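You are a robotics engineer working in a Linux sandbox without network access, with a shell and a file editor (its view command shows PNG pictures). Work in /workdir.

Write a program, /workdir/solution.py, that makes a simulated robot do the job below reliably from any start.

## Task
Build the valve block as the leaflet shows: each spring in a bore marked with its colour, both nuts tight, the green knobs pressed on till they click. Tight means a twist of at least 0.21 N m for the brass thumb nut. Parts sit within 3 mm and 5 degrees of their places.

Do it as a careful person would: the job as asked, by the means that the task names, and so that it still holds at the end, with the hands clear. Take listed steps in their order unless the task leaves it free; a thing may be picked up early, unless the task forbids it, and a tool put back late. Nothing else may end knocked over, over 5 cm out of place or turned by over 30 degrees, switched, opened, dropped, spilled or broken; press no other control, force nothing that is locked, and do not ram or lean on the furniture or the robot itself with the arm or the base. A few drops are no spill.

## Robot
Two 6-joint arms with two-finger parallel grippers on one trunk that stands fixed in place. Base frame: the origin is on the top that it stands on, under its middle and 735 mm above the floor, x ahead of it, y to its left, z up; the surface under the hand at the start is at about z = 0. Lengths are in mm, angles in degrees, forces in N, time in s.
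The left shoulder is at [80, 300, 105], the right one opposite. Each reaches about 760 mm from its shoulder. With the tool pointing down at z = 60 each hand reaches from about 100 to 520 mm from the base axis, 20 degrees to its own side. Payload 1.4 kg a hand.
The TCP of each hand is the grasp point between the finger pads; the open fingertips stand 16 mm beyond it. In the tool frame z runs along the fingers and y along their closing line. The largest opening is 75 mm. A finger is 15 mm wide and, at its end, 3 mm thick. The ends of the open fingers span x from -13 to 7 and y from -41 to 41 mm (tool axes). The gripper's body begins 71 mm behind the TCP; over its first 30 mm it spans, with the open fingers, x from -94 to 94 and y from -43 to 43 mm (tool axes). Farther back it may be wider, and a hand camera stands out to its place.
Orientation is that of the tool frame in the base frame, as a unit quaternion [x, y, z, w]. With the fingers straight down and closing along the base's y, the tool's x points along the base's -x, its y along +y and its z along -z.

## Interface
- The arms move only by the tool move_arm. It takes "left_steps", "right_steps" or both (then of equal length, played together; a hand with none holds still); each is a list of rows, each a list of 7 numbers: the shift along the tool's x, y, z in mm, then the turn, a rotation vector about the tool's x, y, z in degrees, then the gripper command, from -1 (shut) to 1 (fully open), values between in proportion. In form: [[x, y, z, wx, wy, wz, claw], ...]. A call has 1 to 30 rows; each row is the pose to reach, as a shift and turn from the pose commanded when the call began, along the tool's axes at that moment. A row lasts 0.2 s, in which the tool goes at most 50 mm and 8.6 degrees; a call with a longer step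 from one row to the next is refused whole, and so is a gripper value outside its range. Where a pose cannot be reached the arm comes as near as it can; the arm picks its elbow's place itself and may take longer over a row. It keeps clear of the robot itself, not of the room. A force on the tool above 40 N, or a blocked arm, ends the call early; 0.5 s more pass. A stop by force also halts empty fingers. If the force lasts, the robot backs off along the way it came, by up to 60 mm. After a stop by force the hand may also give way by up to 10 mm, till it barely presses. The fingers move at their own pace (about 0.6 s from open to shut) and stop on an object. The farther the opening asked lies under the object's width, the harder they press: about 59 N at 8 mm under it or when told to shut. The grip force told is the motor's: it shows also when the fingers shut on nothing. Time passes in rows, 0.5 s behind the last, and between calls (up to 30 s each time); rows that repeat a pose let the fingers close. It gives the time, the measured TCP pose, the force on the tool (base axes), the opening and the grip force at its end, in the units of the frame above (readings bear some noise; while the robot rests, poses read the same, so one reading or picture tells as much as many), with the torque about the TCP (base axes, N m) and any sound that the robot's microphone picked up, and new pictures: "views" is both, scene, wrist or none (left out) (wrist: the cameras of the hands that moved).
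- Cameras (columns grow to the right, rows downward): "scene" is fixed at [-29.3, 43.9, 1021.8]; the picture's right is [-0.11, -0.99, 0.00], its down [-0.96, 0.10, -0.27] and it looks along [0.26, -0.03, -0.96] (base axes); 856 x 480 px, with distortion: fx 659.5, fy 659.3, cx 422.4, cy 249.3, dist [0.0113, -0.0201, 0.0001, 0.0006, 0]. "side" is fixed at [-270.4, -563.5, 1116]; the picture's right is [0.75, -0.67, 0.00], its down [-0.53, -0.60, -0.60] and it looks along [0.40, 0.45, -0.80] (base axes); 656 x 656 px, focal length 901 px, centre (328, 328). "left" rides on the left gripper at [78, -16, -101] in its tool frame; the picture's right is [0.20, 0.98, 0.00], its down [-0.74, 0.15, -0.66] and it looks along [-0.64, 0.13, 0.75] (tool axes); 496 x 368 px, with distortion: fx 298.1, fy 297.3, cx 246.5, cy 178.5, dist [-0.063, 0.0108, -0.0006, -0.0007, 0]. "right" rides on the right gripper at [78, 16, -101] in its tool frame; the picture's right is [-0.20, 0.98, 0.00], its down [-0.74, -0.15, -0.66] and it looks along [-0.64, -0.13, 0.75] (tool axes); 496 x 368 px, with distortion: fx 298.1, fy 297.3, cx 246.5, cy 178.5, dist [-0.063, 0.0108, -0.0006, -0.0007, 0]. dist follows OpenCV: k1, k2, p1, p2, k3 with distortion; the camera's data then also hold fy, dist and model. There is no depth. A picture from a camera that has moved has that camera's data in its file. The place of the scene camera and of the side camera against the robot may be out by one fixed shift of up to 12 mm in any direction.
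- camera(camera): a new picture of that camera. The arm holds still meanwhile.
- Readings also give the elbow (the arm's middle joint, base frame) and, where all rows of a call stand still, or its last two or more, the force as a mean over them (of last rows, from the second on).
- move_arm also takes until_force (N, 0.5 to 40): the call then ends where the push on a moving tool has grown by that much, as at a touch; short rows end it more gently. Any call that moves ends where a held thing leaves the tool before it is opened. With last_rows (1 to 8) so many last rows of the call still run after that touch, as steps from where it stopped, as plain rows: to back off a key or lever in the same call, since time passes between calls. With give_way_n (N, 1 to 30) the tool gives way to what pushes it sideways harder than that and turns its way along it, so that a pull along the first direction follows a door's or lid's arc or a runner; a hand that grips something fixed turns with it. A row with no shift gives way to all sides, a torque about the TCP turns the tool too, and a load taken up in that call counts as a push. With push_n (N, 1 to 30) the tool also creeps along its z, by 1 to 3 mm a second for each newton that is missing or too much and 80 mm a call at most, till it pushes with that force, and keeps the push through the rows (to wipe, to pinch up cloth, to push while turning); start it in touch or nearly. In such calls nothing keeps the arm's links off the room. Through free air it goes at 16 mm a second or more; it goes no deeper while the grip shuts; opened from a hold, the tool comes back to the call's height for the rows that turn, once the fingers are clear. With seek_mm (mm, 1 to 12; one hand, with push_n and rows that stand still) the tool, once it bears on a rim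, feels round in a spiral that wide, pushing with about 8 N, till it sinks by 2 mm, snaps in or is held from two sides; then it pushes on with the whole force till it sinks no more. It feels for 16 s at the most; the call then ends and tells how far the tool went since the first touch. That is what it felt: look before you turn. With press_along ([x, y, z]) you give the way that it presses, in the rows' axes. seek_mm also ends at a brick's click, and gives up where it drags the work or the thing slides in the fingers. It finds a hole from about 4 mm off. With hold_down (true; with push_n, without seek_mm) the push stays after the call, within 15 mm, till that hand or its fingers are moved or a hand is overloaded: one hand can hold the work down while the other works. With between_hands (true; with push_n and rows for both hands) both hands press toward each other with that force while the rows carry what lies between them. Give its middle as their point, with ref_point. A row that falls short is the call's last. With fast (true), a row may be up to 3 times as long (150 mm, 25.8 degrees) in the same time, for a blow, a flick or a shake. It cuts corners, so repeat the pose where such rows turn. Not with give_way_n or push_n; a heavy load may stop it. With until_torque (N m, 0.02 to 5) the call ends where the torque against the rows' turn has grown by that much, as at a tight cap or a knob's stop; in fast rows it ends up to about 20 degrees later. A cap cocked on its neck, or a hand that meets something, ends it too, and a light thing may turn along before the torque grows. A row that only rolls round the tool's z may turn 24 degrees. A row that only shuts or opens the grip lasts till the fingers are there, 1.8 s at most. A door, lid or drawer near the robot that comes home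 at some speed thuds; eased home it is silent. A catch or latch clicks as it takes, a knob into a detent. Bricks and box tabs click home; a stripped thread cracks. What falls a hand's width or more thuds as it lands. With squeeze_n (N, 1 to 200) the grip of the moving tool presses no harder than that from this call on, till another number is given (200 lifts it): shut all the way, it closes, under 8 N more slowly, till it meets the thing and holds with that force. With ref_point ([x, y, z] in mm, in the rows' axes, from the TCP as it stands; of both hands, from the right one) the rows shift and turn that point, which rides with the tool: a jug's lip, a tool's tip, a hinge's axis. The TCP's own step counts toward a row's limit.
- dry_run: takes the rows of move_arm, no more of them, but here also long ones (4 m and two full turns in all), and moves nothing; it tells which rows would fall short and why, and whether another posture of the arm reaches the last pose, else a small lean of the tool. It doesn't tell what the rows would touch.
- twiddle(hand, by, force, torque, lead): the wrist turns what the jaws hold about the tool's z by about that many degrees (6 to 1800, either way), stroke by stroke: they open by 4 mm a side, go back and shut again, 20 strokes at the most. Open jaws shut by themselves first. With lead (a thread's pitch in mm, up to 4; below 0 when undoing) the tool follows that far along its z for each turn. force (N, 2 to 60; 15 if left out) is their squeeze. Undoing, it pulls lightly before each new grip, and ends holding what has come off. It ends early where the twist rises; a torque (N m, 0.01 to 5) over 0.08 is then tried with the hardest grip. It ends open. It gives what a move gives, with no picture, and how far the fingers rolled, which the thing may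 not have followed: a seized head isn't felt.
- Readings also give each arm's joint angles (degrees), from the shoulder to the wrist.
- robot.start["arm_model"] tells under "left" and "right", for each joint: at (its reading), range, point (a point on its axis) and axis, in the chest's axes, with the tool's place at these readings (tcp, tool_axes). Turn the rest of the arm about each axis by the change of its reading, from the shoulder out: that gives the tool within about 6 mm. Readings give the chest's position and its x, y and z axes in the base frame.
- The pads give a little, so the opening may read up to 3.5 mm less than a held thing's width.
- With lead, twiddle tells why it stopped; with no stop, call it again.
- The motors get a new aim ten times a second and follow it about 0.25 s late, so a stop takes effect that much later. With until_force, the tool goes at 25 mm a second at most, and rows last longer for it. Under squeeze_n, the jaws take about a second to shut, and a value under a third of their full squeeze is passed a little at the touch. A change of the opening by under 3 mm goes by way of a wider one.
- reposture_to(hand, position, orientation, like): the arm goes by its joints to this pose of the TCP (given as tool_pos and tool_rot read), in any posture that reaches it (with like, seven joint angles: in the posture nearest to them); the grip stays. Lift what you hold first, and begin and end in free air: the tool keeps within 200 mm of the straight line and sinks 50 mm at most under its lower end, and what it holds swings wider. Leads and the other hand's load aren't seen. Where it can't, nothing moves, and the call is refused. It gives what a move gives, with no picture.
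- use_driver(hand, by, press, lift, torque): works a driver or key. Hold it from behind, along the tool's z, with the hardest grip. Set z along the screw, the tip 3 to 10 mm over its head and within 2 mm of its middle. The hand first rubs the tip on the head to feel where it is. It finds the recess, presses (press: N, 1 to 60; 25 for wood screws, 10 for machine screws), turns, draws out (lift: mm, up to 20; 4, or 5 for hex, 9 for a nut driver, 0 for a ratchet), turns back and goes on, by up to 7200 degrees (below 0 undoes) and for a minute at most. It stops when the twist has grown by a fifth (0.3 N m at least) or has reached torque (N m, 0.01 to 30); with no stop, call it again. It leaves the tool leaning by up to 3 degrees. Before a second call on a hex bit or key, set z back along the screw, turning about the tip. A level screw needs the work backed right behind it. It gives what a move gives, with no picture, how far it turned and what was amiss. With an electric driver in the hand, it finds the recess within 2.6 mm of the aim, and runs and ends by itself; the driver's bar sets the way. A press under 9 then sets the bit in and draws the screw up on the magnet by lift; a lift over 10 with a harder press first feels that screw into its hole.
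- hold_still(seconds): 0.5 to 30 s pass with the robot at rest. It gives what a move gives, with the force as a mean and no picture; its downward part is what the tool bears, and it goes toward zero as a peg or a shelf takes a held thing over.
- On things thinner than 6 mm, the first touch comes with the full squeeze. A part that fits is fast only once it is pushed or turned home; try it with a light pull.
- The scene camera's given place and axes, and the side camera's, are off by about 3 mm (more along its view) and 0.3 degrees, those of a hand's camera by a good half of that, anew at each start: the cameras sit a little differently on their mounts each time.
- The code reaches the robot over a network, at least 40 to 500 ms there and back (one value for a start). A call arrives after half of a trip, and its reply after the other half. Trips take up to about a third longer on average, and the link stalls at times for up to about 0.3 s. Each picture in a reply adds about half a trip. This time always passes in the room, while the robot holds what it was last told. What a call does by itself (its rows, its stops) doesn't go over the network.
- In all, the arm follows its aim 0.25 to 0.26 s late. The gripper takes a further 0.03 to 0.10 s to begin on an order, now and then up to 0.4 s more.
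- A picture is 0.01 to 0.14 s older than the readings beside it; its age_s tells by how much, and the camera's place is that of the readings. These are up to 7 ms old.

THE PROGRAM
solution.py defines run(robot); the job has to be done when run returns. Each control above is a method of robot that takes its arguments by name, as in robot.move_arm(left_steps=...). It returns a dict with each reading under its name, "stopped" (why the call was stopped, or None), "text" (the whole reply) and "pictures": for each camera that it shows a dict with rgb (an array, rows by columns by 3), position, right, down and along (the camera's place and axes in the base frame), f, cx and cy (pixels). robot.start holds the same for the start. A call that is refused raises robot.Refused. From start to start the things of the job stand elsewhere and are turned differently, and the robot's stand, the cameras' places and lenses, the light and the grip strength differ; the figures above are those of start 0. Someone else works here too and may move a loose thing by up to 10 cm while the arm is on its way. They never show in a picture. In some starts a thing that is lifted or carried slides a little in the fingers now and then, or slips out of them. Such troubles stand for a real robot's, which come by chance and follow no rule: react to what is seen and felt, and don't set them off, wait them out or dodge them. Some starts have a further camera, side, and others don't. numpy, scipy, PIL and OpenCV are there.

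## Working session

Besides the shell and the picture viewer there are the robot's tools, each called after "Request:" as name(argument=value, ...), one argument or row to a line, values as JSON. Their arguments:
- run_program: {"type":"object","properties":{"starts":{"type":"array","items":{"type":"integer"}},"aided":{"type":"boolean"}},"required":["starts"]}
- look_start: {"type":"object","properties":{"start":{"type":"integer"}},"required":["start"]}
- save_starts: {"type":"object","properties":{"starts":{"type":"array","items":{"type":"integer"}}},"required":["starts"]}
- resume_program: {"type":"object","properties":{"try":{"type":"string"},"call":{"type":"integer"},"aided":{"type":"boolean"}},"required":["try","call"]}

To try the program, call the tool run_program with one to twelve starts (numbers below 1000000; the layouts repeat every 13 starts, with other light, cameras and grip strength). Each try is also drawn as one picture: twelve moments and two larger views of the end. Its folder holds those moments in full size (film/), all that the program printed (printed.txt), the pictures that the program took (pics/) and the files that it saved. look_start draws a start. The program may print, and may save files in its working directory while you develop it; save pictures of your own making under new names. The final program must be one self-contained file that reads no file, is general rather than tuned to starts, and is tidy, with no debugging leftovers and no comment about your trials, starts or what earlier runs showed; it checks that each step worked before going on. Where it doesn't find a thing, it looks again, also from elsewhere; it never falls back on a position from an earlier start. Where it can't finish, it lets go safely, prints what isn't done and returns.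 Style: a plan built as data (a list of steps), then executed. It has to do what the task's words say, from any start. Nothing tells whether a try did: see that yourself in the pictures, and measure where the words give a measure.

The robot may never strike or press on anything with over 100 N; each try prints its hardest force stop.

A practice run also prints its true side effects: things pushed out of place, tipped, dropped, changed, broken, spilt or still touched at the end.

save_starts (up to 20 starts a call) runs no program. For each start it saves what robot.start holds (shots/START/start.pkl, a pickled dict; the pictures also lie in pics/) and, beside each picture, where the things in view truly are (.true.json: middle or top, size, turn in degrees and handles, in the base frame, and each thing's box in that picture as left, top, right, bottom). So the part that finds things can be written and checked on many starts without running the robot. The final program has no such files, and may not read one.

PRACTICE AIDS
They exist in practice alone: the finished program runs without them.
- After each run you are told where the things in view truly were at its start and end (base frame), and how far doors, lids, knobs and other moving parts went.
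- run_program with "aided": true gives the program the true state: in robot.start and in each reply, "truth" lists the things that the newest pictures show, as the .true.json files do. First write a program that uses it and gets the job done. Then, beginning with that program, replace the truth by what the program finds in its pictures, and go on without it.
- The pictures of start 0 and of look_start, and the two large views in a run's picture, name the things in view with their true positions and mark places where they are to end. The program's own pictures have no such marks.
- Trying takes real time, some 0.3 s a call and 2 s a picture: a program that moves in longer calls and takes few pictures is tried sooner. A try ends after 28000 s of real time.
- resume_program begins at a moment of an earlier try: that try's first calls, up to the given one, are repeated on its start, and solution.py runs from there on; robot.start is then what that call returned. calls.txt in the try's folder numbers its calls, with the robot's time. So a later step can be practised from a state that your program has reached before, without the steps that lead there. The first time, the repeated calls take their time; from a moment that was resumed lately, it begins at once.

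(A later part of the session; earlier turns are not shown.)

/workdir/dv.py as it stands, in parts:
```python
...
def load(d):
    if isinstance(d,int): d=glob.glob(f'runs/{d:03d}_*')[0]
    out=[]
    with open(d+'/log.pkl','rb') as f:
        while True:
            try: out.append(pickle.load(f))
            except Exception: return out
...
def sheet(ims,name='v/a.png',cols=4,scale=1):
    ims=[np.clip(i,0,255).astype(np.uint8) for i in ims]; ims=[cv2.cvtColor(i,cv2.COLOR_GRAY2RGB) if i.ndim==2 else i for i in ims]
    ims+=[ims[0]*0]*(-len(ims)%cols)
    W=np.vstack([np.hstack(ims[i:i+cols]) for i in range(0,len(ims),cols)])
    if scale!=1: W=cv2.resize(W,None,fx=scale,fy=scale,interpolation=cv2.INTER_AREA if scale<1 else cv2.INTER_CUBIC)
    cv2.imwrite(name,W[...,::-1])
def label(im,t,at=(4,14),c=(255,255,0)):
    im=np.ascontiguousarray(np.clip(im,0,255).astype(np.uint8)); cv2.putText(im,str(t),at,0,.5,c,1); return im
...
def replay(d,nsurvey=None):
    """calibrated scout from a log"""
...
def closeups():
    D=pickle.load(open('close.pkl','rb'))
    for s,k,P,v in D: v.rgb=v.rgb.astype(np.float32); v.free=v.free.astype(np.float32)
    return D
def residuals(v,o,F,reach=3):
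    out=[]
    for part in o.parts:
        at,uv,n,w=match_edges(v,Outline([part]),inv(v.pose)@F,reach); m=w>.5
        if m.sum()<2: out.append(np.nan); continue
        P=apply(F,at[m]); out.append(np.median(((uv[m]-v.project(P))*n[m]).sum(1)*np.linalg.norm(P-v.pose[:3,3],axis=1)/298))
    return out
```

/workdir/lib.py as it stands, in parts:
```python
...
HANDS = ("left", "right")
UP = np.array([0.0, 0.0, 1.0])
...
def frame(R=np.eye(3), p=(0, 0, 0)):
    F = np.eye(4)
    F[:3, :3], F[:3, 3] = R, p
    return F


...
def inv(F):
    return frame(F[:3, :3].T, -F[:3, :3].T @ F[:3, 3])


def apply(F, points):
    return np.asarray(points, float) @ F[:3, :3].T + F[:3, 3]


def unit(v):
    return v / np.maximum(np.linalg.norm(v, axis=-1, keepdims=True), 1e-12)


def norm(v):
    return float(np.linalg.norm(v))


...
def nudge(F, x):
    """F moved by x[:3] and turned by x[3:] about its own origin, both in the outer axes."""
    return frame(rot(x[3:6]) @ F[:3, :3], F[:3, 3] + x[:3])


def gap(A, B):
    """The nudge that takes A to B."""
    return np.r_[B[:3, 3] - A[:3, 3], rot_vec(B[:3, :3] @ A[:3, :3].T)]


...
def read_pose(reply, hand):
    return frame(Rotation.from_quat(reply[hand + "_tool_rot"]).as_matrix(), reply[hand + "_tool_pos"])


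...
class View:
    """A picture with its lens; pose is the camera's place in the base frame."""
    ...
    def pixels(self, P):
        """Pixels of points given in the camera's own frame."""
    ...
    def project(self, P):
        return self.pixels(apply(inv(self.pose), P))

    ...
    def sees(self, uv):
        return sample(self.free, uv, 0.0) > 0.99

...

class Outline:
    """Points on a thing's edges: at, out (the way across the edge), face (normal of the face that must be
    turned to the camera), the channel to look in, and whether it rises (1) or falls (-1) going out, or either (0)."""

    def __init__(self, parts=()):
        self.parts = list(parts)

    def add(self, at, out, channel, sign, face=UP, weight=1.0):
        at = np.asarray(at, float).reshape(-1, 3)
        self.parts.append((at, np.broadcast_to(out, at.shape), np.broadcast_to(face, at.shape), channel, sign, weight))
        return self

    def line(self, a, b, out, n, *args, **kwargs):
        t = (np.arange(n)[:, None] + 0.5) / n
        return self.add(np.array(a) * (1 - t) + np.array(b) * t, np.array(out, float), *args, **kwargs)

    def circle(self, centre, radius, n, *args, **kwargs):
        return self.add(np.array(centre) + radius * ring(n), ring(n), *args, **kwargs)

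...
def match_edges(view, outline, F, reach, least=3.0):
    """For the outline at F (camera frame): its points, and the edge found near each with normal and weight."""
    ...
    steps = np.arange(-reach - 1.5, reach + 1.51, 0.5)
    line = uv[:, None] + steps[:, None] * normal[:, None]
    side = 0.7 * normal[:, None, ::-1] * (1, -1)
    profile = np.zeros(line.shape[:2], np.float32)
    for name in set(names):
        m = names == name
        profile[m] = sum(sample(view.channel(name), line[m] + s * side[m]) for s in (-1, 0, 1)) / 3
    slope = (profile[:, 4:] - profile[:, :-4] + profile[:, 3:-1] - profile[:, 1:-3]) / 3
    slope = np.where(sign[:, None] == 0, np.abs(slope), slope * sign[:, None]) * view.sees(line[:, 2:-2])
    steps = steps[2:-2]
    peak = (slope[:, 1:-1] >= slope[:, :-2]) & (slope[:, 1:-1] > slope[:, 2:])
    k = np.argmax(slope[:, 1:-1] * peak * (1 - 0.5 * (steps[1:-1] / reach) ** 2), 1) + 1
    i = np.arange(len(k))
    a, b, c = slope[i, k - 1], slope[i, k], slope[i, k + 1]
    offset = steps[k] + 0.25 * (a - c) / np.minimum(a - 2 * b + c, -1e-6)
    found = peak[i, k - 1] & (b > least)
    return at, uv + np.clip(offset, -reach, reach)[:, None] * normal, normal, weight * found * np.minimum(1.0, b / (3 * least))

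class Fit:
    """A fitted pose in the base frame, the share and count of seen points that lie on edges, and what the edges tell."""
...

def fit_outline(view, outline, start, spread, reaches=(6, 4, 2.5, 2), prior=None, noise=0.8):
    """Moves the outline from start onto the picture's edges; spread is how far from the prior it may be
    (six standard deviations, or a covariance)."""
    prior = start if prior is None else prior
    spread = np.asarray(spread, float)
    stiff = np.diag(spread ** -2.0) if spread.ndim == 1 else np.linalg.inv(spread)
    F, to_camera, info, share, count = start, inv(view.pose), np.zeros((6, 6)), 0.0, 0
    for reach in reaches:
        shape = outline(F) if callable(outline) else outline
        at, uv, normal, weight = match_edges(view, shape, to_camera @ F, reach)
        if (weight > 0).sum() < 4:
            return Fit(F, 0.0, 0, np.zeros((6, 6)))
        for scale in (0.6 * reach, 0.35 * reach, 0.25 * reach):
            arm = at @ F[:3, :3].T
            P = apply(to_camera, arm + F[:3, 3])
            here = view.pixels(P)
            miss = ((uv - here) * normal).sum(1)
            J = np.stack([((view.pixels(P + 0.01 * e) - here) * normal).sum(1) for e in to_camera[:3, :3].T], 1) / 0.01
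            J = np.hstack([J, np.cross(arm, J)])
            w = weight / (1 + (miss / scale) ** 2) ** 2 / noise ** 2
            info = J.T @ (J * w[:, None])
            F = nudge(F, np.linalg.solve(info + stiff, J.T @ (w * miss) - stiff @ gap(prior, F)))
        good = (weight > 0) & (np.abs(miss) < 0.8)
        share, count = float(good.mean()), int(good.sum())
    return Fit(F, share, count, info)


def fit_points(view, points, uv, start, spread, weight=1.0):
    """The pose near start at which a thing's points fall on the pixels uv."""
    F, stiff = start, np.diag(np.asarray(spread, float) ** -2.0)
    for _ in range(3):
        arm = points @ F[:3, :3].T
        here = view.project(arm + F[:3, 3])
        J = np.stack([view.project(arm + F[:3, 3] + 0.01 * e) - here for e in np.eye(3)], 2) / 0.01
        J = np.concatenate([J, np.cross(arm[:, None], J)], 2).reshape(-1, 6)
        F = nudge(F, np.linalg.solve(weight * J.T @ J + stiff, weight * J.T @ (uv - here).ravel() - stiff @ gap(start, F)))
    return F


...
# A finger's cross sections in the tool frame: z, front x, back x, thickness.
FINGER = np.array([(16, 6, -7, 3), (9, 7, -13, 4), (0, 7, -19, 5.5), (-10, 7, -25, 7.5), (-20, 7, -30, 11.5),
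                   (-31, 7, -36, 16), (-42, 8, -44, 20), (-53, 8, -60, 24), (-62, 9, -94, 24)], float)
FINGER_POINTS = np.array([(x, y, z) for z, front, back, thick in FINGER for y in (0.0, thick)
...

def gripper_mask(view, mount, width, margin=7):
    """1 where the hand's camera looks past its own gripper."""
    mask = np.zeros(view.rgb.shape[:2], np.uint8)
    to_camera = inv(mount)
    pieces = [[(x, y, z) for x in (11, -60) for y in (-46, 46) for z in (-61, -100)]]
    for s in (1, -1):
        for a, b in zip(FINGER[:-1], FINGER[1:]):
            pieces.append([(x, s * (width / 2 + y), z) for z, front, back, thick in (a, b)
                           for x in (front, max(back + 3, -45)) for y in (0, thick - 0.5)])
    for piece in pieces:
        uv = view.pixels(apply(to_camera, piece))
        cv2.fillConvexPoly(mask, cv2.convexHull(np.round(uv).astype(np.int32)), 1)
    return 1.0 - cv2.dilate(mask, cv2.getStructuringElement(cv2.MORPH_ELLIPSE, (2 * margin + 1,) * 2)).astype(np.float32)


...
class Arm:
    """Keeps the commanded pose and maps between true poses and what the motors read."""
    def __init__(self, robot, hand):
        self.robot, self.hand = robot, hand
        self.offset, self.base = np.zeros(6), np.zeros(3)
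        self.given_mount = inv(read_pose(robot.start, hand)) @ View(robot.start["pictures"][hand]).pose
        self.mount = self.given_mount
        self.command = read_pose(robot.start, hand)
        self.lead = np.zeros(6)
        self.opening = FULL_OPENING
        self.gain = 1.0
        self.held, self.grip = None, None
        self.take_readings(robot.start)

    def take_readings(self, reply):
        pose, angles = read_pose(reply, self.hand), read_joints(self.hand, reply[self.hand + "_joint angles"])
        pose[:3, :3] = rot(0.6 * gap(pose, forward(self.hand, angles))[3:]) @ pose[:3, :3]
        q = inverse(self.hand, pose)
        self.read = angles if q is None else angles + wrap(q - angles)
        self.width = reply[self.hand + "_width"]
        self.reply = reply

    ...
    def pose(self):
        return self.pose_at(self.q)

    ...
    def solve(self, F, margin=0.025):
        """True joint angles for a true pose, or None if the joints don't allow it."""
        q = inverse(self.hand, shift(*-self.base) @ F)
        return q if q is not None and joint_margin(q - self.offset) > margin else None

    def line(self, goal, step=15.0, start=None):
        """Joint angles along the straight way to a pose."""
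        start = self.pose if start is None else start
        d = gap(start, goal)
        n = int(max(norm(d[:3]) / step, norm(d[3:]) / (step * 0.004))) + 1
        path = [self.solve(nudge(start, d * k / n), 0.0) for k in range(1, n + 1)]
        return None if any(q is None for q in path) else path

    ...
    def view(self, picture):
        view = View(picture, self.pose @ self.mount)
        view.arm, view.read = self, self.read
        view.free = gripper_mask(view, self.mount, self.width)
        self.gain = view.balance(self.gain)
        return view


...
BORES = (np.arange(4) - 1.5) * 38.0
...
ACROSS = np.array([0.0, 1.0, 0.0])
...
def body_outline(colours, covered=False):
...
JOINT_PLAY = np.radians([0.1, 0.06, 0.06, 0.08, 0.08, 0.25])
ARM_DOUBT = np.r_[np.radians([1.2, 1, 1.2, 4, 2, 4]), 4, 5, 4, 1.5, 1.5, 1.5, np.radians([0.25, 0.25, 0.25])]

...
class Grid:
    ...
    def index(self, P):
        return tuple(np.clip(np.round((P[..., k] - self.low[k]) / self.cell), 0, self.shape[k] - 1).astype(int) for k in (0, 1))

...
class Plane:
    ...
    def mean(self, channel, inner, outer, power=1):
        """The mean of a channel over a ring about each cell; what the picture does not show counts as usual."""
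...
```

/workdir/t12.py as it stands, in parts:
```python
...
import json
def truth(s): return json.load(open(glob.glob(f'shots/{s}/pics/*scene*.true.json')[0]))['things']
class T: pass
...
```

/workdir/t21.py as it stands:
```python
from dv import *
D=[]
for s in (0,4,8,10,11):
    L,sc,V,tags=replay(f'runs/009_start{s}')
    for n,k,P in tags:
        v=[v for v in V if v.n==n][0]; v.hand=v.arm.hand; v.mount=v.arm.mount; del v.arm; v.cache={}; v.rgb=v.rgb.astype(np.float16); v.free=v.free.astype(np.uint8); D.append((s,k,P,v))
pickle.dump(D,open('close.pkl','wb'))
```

View /workdir/v/a.png

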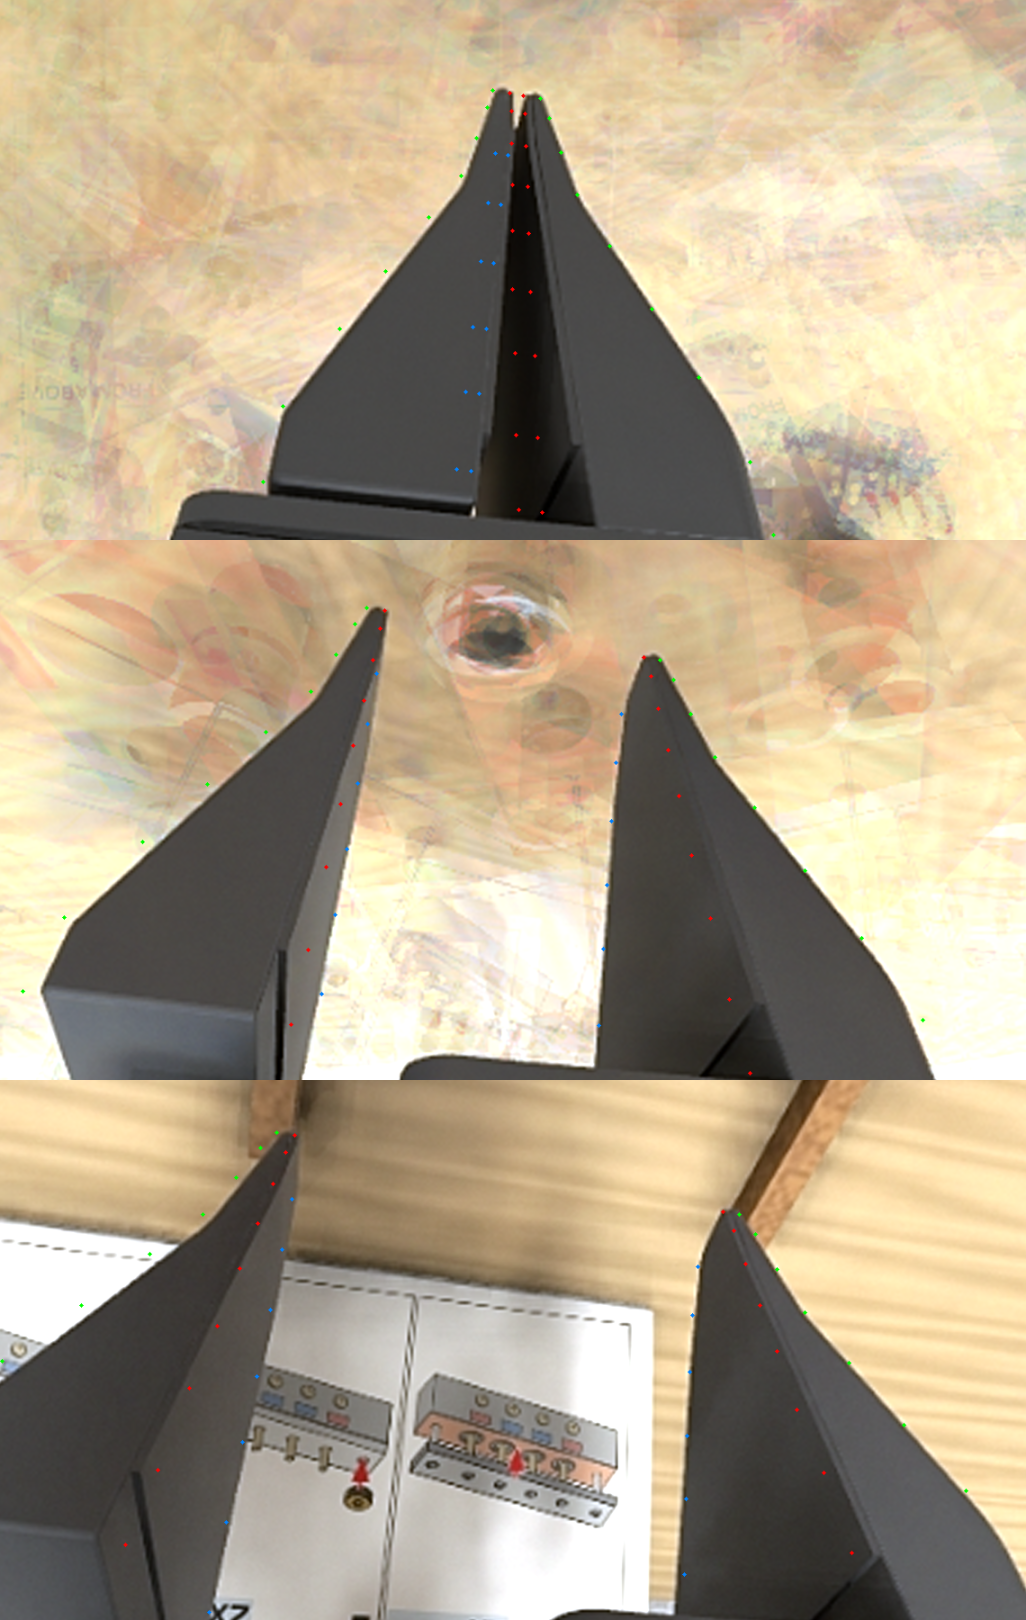

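```bash
cd /workdir && cat > t24.py <<'E'
from dv import *
def outline(p,w,eye):
    o=Outline()
    outer=[(6.5,p[0],14),(7,p[1],-6),(7,p[2],-12),(7,p[3],-46)]; inner=[(-13,p[4],8),(-42,p[5],-40)]
    for s in (1,-1):
        for (a,b),n,way in ((outer[:2],10,1),(outer[2:],16,1),(inner,20,-1)):
            a,b=[np.array([x,s*(w/2+y),z]) for x,y,z in (a,b)]
            face=unit(eye-a); out=unit(np.cross(b-a,face)); out*=np.sign(out[1]*s*way)
            o.line(a,b,out,n,'light',1,unit(np.cross(out,b-a))*np.sign(np.cross(out,b-a)@face))
        o.add([(6,s*(w/2+1.2),p[6])],np.array([0,0,1.]),'light',1,np.array([1.,0,0]),5)
    return o
S=[]
for s in (0,1,2,3,4,5,6,7,8,9,10,11,12,13,14,15,21,26,34,1000,5001):
    r=pickle.load(open(f'shots/{s}/start.pkl','rb'))
    for h in HANDS:
        if 1: S.append((s,h,r['pictures'][h],r[h+'_width']))
nom={h:nudge(frame(),np.array(x)/[1,1,1,57.3,57.3,57.3]) for h,x in (('left',[77.7,-16.1,-101.25,-34.34,-27.95,74.7]),('right',[77.7,16.1,-101.25,-29.53,-36.25,96.82]))}
p=np.array([3,6,8,22,0.3,1.,16.])
for it in range(7):
    X=[];R=[];Sh=[]
    for s,h,pic,w in S:
        v=View(pic,nom[h]); o=outline(p,w,nom[h][:3,3]); f=fit_outline(v,o,frame(),(3,3,3,.002,.002,.002),(10,7,4,2.5,2))
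        X.append(f.pose[:3,3]); Sh.append(f.share); R.append((v,f,w,h))
    X=np.array(X); m=np.median(X,0) if it<3 else X[np.array(Sh)>.6].mean(0)
    E=[]
    for v,f,w,h in R:
        at,uv,n,wt=match_edges(v,outline(p,w,nom[h][:3,3]),inv(v.pose)@f.pose,5 if it<2 else 2.5); E.append((at,uv,n,wt))
    def res(q):
        out=[]
        for (v,f,w,h),(at,uv,n,wt) in zip(R,E):
            A0=np.vstack([x[0] for x in outline(p,w,nom[h][:3,3]).parts]); A1=np.vstack([x[0] for x in outline(q,w,nom[h][:3,3]).parts])
            idx=np.abs(at[:,None]-A0).sum(2).argmin(1)
            out.append(((uv-v.project(apply(f.pose,A1[idx])-m))*n).sum(1)*np.sqrt(wt))
        return np.concatenate(out)
    p=least_squares(res,p,loss='soft_l1',f_scale=.5,max_nfev=4).x
    print(it,p,m,X.std(0),np.round(np.percentile(Sh,[0,25,50]),2))
for (s,h,_,w),x,sh in zip(S,X,Sh):
    if s in (0,11) or sh<.7: print(s,h,-x,round(sh,2))
E
python3 t24.py
```

```text
0 [ 2.85  5.88  7.02 20.97 -0.05  0.6  15.82] [-1.35  0.22  1.01] [1.65 1.11 1.71] [0.57 0.63 0.63]
1 [ 2.69  5.8   6.7  20.91 -0.1   0.1  13.79] [-0.18  0.17 -0.01] [1.69 1.05 1.71] [0.78 0.83 0.84]
2 [ 2.7   5.83  6.78 20.98 -0.11  0.06 15.46] [-0.03  0.18  0.28] [1.7  1.05 1.69] [0.71 0.77 0.8 ]
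3 [ 2.54  5.69  6.54 20.75 -0.14  0.14 15.48] [-0.08  0.09 -0.35] [1.7  1.04 1.8 ] [0.73 0.8  0.83]
4 [ 2.54  5.68  6.52 20.69 -0.18  0.21 15.11] [ 0.13  0.09 -0.49] [1.69 1.03 1.77] [0.78 0.83 0.84]
5 [ 2.54  5.68  6.53 20.71 -0.17  0.17 15.11] [ 0.08  0.09 -0.17] [1.69 1.04 1.78] [0.77 0.84 0.85]
6 [ 2.54  5.69  6.54 20.72 -0.16  0.16 15.11] [ 0.07  0.09 -0.17] [1.69 1.04 1.78] [0.77 0.84 0.85]
0 left [ 0.73 -1.81 -2.83] 0.77
0 right [ 2.57 -0.29 -1.32] 0.85
11 left [ 1.33 -1.65 -1.66] 0.82
11 right [-0.7  -0.98  3.51] 0.85
```

```bash
cd /workdir && python3 - <<'E'
s=open('src/b_view.py').read()
a=s.index('def fit_outline'); b=s.index('def fit_points')
s=s[:a]+'''def fit_outline(views, outline, start, spread, reaches=(6, 4, 2.5, 2), prior=None, noise=0.8):
    """Moves the outline from start onto the edges in one or more pictures; spread is how far from the prior it may
    be (six standard deviations, or a covariance). outline may be a function of the camera's place in its frame."""
    views = views if isinstance(views, list) else [views]
    prior = start if prior is None else prior
    spread = np.asarray(spread, float)
    stiff = np.diag(spread ** -2.0) if spread.ndim == 1 else np.linalg.inv(spread)
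    F = start
    for reach in reaches:
        shapes = [outline(apply(inv(F), view.pose[:3, 3])) if callable(outline) else outline for view in views]
        matches = [match_edges(view, shape, inv(view.pose) @ F, reach) for view, shape in zip(views, shapes)]
        weight = np.concatenate([m[3] for m in matches])
        if (weight > 0).sum() < 4:
            return Fit(F, 0.0, 0, np.zeros((6, 6)))
        for scale in (0.6 * reach, 0.35 * reach, 0.25 * reach):
            miss, J = (np.concatenate(a) for a in zip(*[edge_misses(view, F, *m[:3]) for view, m in zip(views, matches)]))
            w = weight / (1 + (miss / scale) ** 2) ** 2 / noise ** 2
            info = J.T @ (J * w[:, None])
            F = nudge(F, np.linalg.solve(info + stiff, J.T @ (w * miss) - stiff @ gap(prior, F)))
    good = (weight > 0) & (np.abs(miss) < 0.8)
    return Fit(F, float(good.mean()), int(good.sum()), info)


def edge_misses(view, F, at, uv, normal):
    """How far each point lies from its edge, in pixels, and how that changes with a nudge of F."""
    to_camera, arm = inv(view.pose), at @ F[:3, :3].T
    P = apply(to_camera, arm + F[:3, 3])
    here = view.pixels(P)
    J = np.stack([((view.pixels(P + 0.01 * e) - here) * normal).sum(1) for e in to_camera[:3, :3].T], 1) / 0.01
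    return ((uv - here) * normal).sum(1), np.hstack([J, np.cross(arm, J)])


'''+s[b:]
s=s.replace('''    slope = np.where(sign[:, None] == 0, np.abs(slope), slope * sign[:, None]) * view.sees(line[:, 2:-2])
''','''    groove = np.minimum(profile[:, 4:], profile[:, :-4]) - profile[:, 2:-2]
    groove = 2 * groove + (profile[:, 4:] + profile[:, :-4]) / 2 - profile[:, 2:-2]
    slope = np.select([sign[:, None] == 0, sign[:, None] == DARK_LINE], [np.abs(slope), groove], slope * sign[:, None])
    slope = slope * view.sees(line[:, 2:-2])
''')
s=s.replace('''class Outline:
''','''DARK_LINE = 2


class Outline:
''').replace("or falls (-1) going out, or either (0).","or falls (-1) going out, does\n    either (0), or has a DARK_LINE there.")
open('src/b_view.py','w').write(s)
s=open('src/c_space.py').read()
s=s.replace('''(-10, 7, -25, 7.5), (-20, 7, -30, 11.5),
                   (-31, 7, -36, 16), (-42, 8, -44, 20),''','''(-11, 7, -25, 6.8), (-20, 7, -30, 10.5),
                   (-31, 7, -36, 15), (-42, 8, -44, 19.5),''').replace("(0, 7, -19, 5.5)","(0, 7, -19, 5)")
s=s.replace("margin=7):","margin=4):")
s+='''

def finger_outline(width, eye):
    """The open fingers' silhouette in the tool frame, as seen from eye."""
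    outline = Outline()
    edges = (((6.5, 2.55, 14), (7, 5.7, -6), 10, 1), ((7, 6.55, -12), (7, 20.7, -46), 16, 1), ((-13, -0.15, 8), (-42, 0.15, -40), 20, -1))
    for s in (1, -1):
        for a, b, n, way in edges:
            a, b = ((np.array(p) + (0, width / 2, 0)) * (1, s, 1) for p in (a, b))
            out = unit(np.cross(b - a, eye - a))
            face = unit(np.cross(out, b - a))
            outline.line(a, b, out * np.sign(out[1] * s * way), n, "light", 1, face * np.sign(face @ (eye - a)))
        outline.add((6, s * (width / 2 + 1.2), 15.2), UP, "light", 1, np.array([1.0, 0.0, 0.0]), 5.0)
    return outline
'''
open('src/c_space.py','w').write(s)
s=open('src/d_arm.py').read()
s=s.replace('''        self.given_mount = inv(read_pose(robot.start, hand)) @ View(robot.start["pictures"][hand]).pose
        self.mount = self.given_mount
''','''        self.first_mount = self.mount = self.find_mount(robot.start)
''')
s=s.replace('''    def take_readings''','''    def find_mount(self, reply):
        """The camera's true place in the tool frame, from how the open fingers show in its picture."""
        picture = reply["pictures"][self.hand]
        given = inv(read_pose(reply, self.hand)) @ View(picture).pose
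        fit = fit_outline(View(picture, given), lambda eye: finger_outline(reply[self.hand + "_width"], eye), frame(),
                          (3, 3, 3, 0.002, 0.002, 0.002), (10, 7, 4, 2.5, 2))
        return inv(fit.pose) @ given if fit.share > 0.5 else given

    def take_readings''')
open('src/d_arm.py','w').write(s)
s=open('src/f_calibrate.py').read()
s=s.replace("given_mount","first_mount").replace("4, 5, 4, 1.5, 1.5, 1.5,","4, 5, 4, 0.5, 0.5, 0.5,")
open('src/f_calibrate.py','w').write(s)
s=open('dv.py').read()
s=s.replace("shape = outline(F) if","shape = outline(apply(inv(F),view.pose[:3,3])) if")
open('dv.py','w').write(s)
E
python3 build.py; cat > t25.py <<'E'
from dv import *
import lib,json
def truth(s): return json.load(open(glob.glob(f'shots/{s}/pics/*scene*.true.json')[0]))['things']
R=[];R2=[];ims=[]
for s in (0,4,8,10,11):
    L,sc,V,tags=replay(f'runs/009_start{s}'); B=sc.bench.body
    e=np.array([gap(B.pose,x.view.pose@x.seen) for x in sc.sightings if x.view.n>40])*[1,1,1,57,57,57]
    print(s,B.pose[:2,3],len(e),e.std(0),*[f'{np.degrees(a.offset).round(1)}{gap(a.first_mount,a.mount)[:3].round(1)}' for a in sc.arms.values()])
    for x in sc.sightings:
        v=x.view
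        if v.n>40 and norm(x.seen[:3,3])<240:
            F=v.pose@x.seen; R.append(residuals(v,body_outline(B.colours),F))
            o=Outline()
            for sg in (1,-1):
                o.line((-110,sg*25,0),(110,sg*25,0),(0,sg,0),30,'warmth',1); o.line((sg*116,-22,0),(sg*116,22,0),(sg,0,0),10,'warmth',1)
                o.line((-110,sg*25,-49.5),(110,sg*25,-49.5),(0,0,-1),30,'light',1,face=sg*ACROSS)
            for bx in BORES: o.circle((bx,0,0),13,20,'light',1)
            R2.append(residuals(v,o,F,5))
            if len(ims)<3 and s==11 and v.arm.hand=='left': ims.append(v.rgb)
R=np.nanmedian(R,0).reshape(4,2,2,4); print('side',R[:,:,0].reshape(4,8)); print('top',R[:,:,1].reshape(4,8)); print(np.nanmedian(R2,0),np.nanstd(R2,0))
sheet(ims[:2],cols=2,scale=1.8)
E
python3 t25.py 2>&1 | grep -v -i warn
```

```text
0 [210.66  50.47] 12 [0.8  0.88 0.33 0.29 0.26 0.16] [ 0.1  0.2  0.2  2.1 -0.9 -0.5][ 0.5 -0.4 -0.3] [ 0.4  0.3 -0.3 -1.  -1.6 -3. ][ 0.5  0.3 -0.7]
4 [261.06   1.06] 10 [0.74 0.54 0.44 0.23 0.24 0.16] [-0.2  0.3 -0.7  1.1  0.9 -0.5][ 0.5 -0.5 -0.5] [ 0.2  0.2  0.1 -4.4 -0.9 -1.7][ 0.2  0.3 -0.4]
8 [260.57  -0.4 ] 12 [0.69 0.92 0.64 0.27 0.2  0.16] [-0.3  0.  -1.   0.2  1.9  0.8][ 0.4 -0.3 -0.6] [ 0.4  0.4  0.2  1.2 -0.9  0.6][ 0.1  0.2 -0.2]
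10 [260.6  299.19] 6 [0.32 0.2  0.3  0.06 0.22 0.19] [ 0.1 -0.2 -0.6  2.4  0.6 -0.7][ 0.4 -0.4 -0.6] [0. 0. 0. 0. 0. 0.][0. 0. 0.]
11 [261.53 100.05] 11 [0.59 0.61 0.67 0.19 0.18 0.16] [-0.4  0.1 -0.2 -0.6  3.2  0. ][ 0.4 -0.5 -0.6] [ 0.7  0.3  0.5 -0.9 -2.3 -3.1][ 0.2  0.2 -0.1]
side [[ 0.02  0.06 -0.03  0.01 -0.06  0.03 -0.08  0.04]
 [-0.04  0.1   0.01  0.13 -0.08  0.08 -0.05  0.06]
 [-0.06  0.12  0.    0.07 -0.08  0.09 -0.01  0.07]
 [ 0.11  0.08 -0.03  0.06 -0.05  0.09 -0.07  0.05]]
top [[-0.1  -0.04 -0.04 -0.03 -0.04 -0.03 -0.16 -0.04]
 [ 0.05 -0.   -0.   -0.   -0.    0.    0.22  0.01]
 [ 0.06  0.02  0.02  0.03 -0.    0.02  0.27  0.01]
 [-0.13 -0.02 -0.05 -0.02 -0.03 -0.   -0.17 -0.  ]]
[ 0.2  -0.36  0.05 -0.1  -0.29  1.7  -0.26 -0.22  0.28 -0.19] [0.44 0.52 1.05 0.41 0.36 1.83 0.47 0.41 0.46 0.47]
Traceback (most recent call last):
  File "/workdir/t25.py", line 21, in <module>
    sheet(ims[:2],cols=2,scale=1.8)
    ~~~~~^^^^^^^^^^^^^^^^^^^^^^^^^^
  File "/workdir/dv.py", line 25, in sheet
    ims+=[ims[0]*0]*(-len(ims)%cols)
          ~~~^^^
IndexError: list index out of range
```

View /workdir/v/a.png

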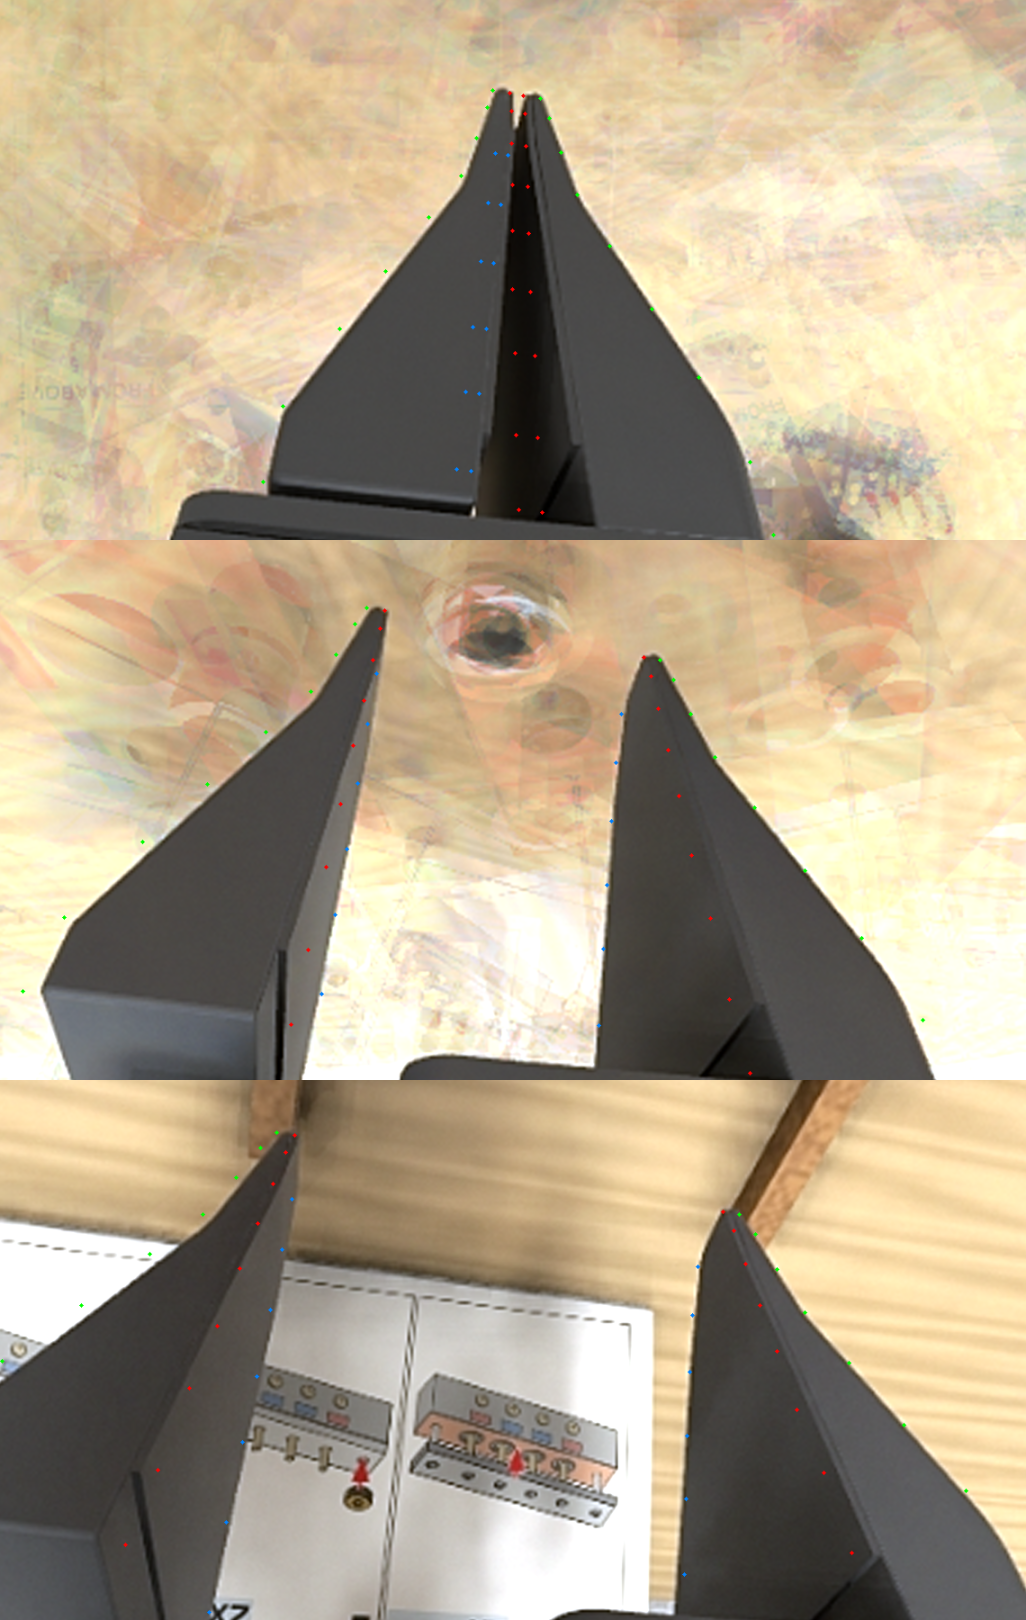

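```bash
cd /workdir
python3 t21.py; python3 -c "
from dv import *
D=closeups(); ims=[label(v.rgb,f'{s} {k}') for s,k,P,v in D if k in('gasket','cover') and s in (0,4,8,11)]
print(len(ims)); sheet(ims[:16],cols=4,scale=.9)"
```

```text
16
```

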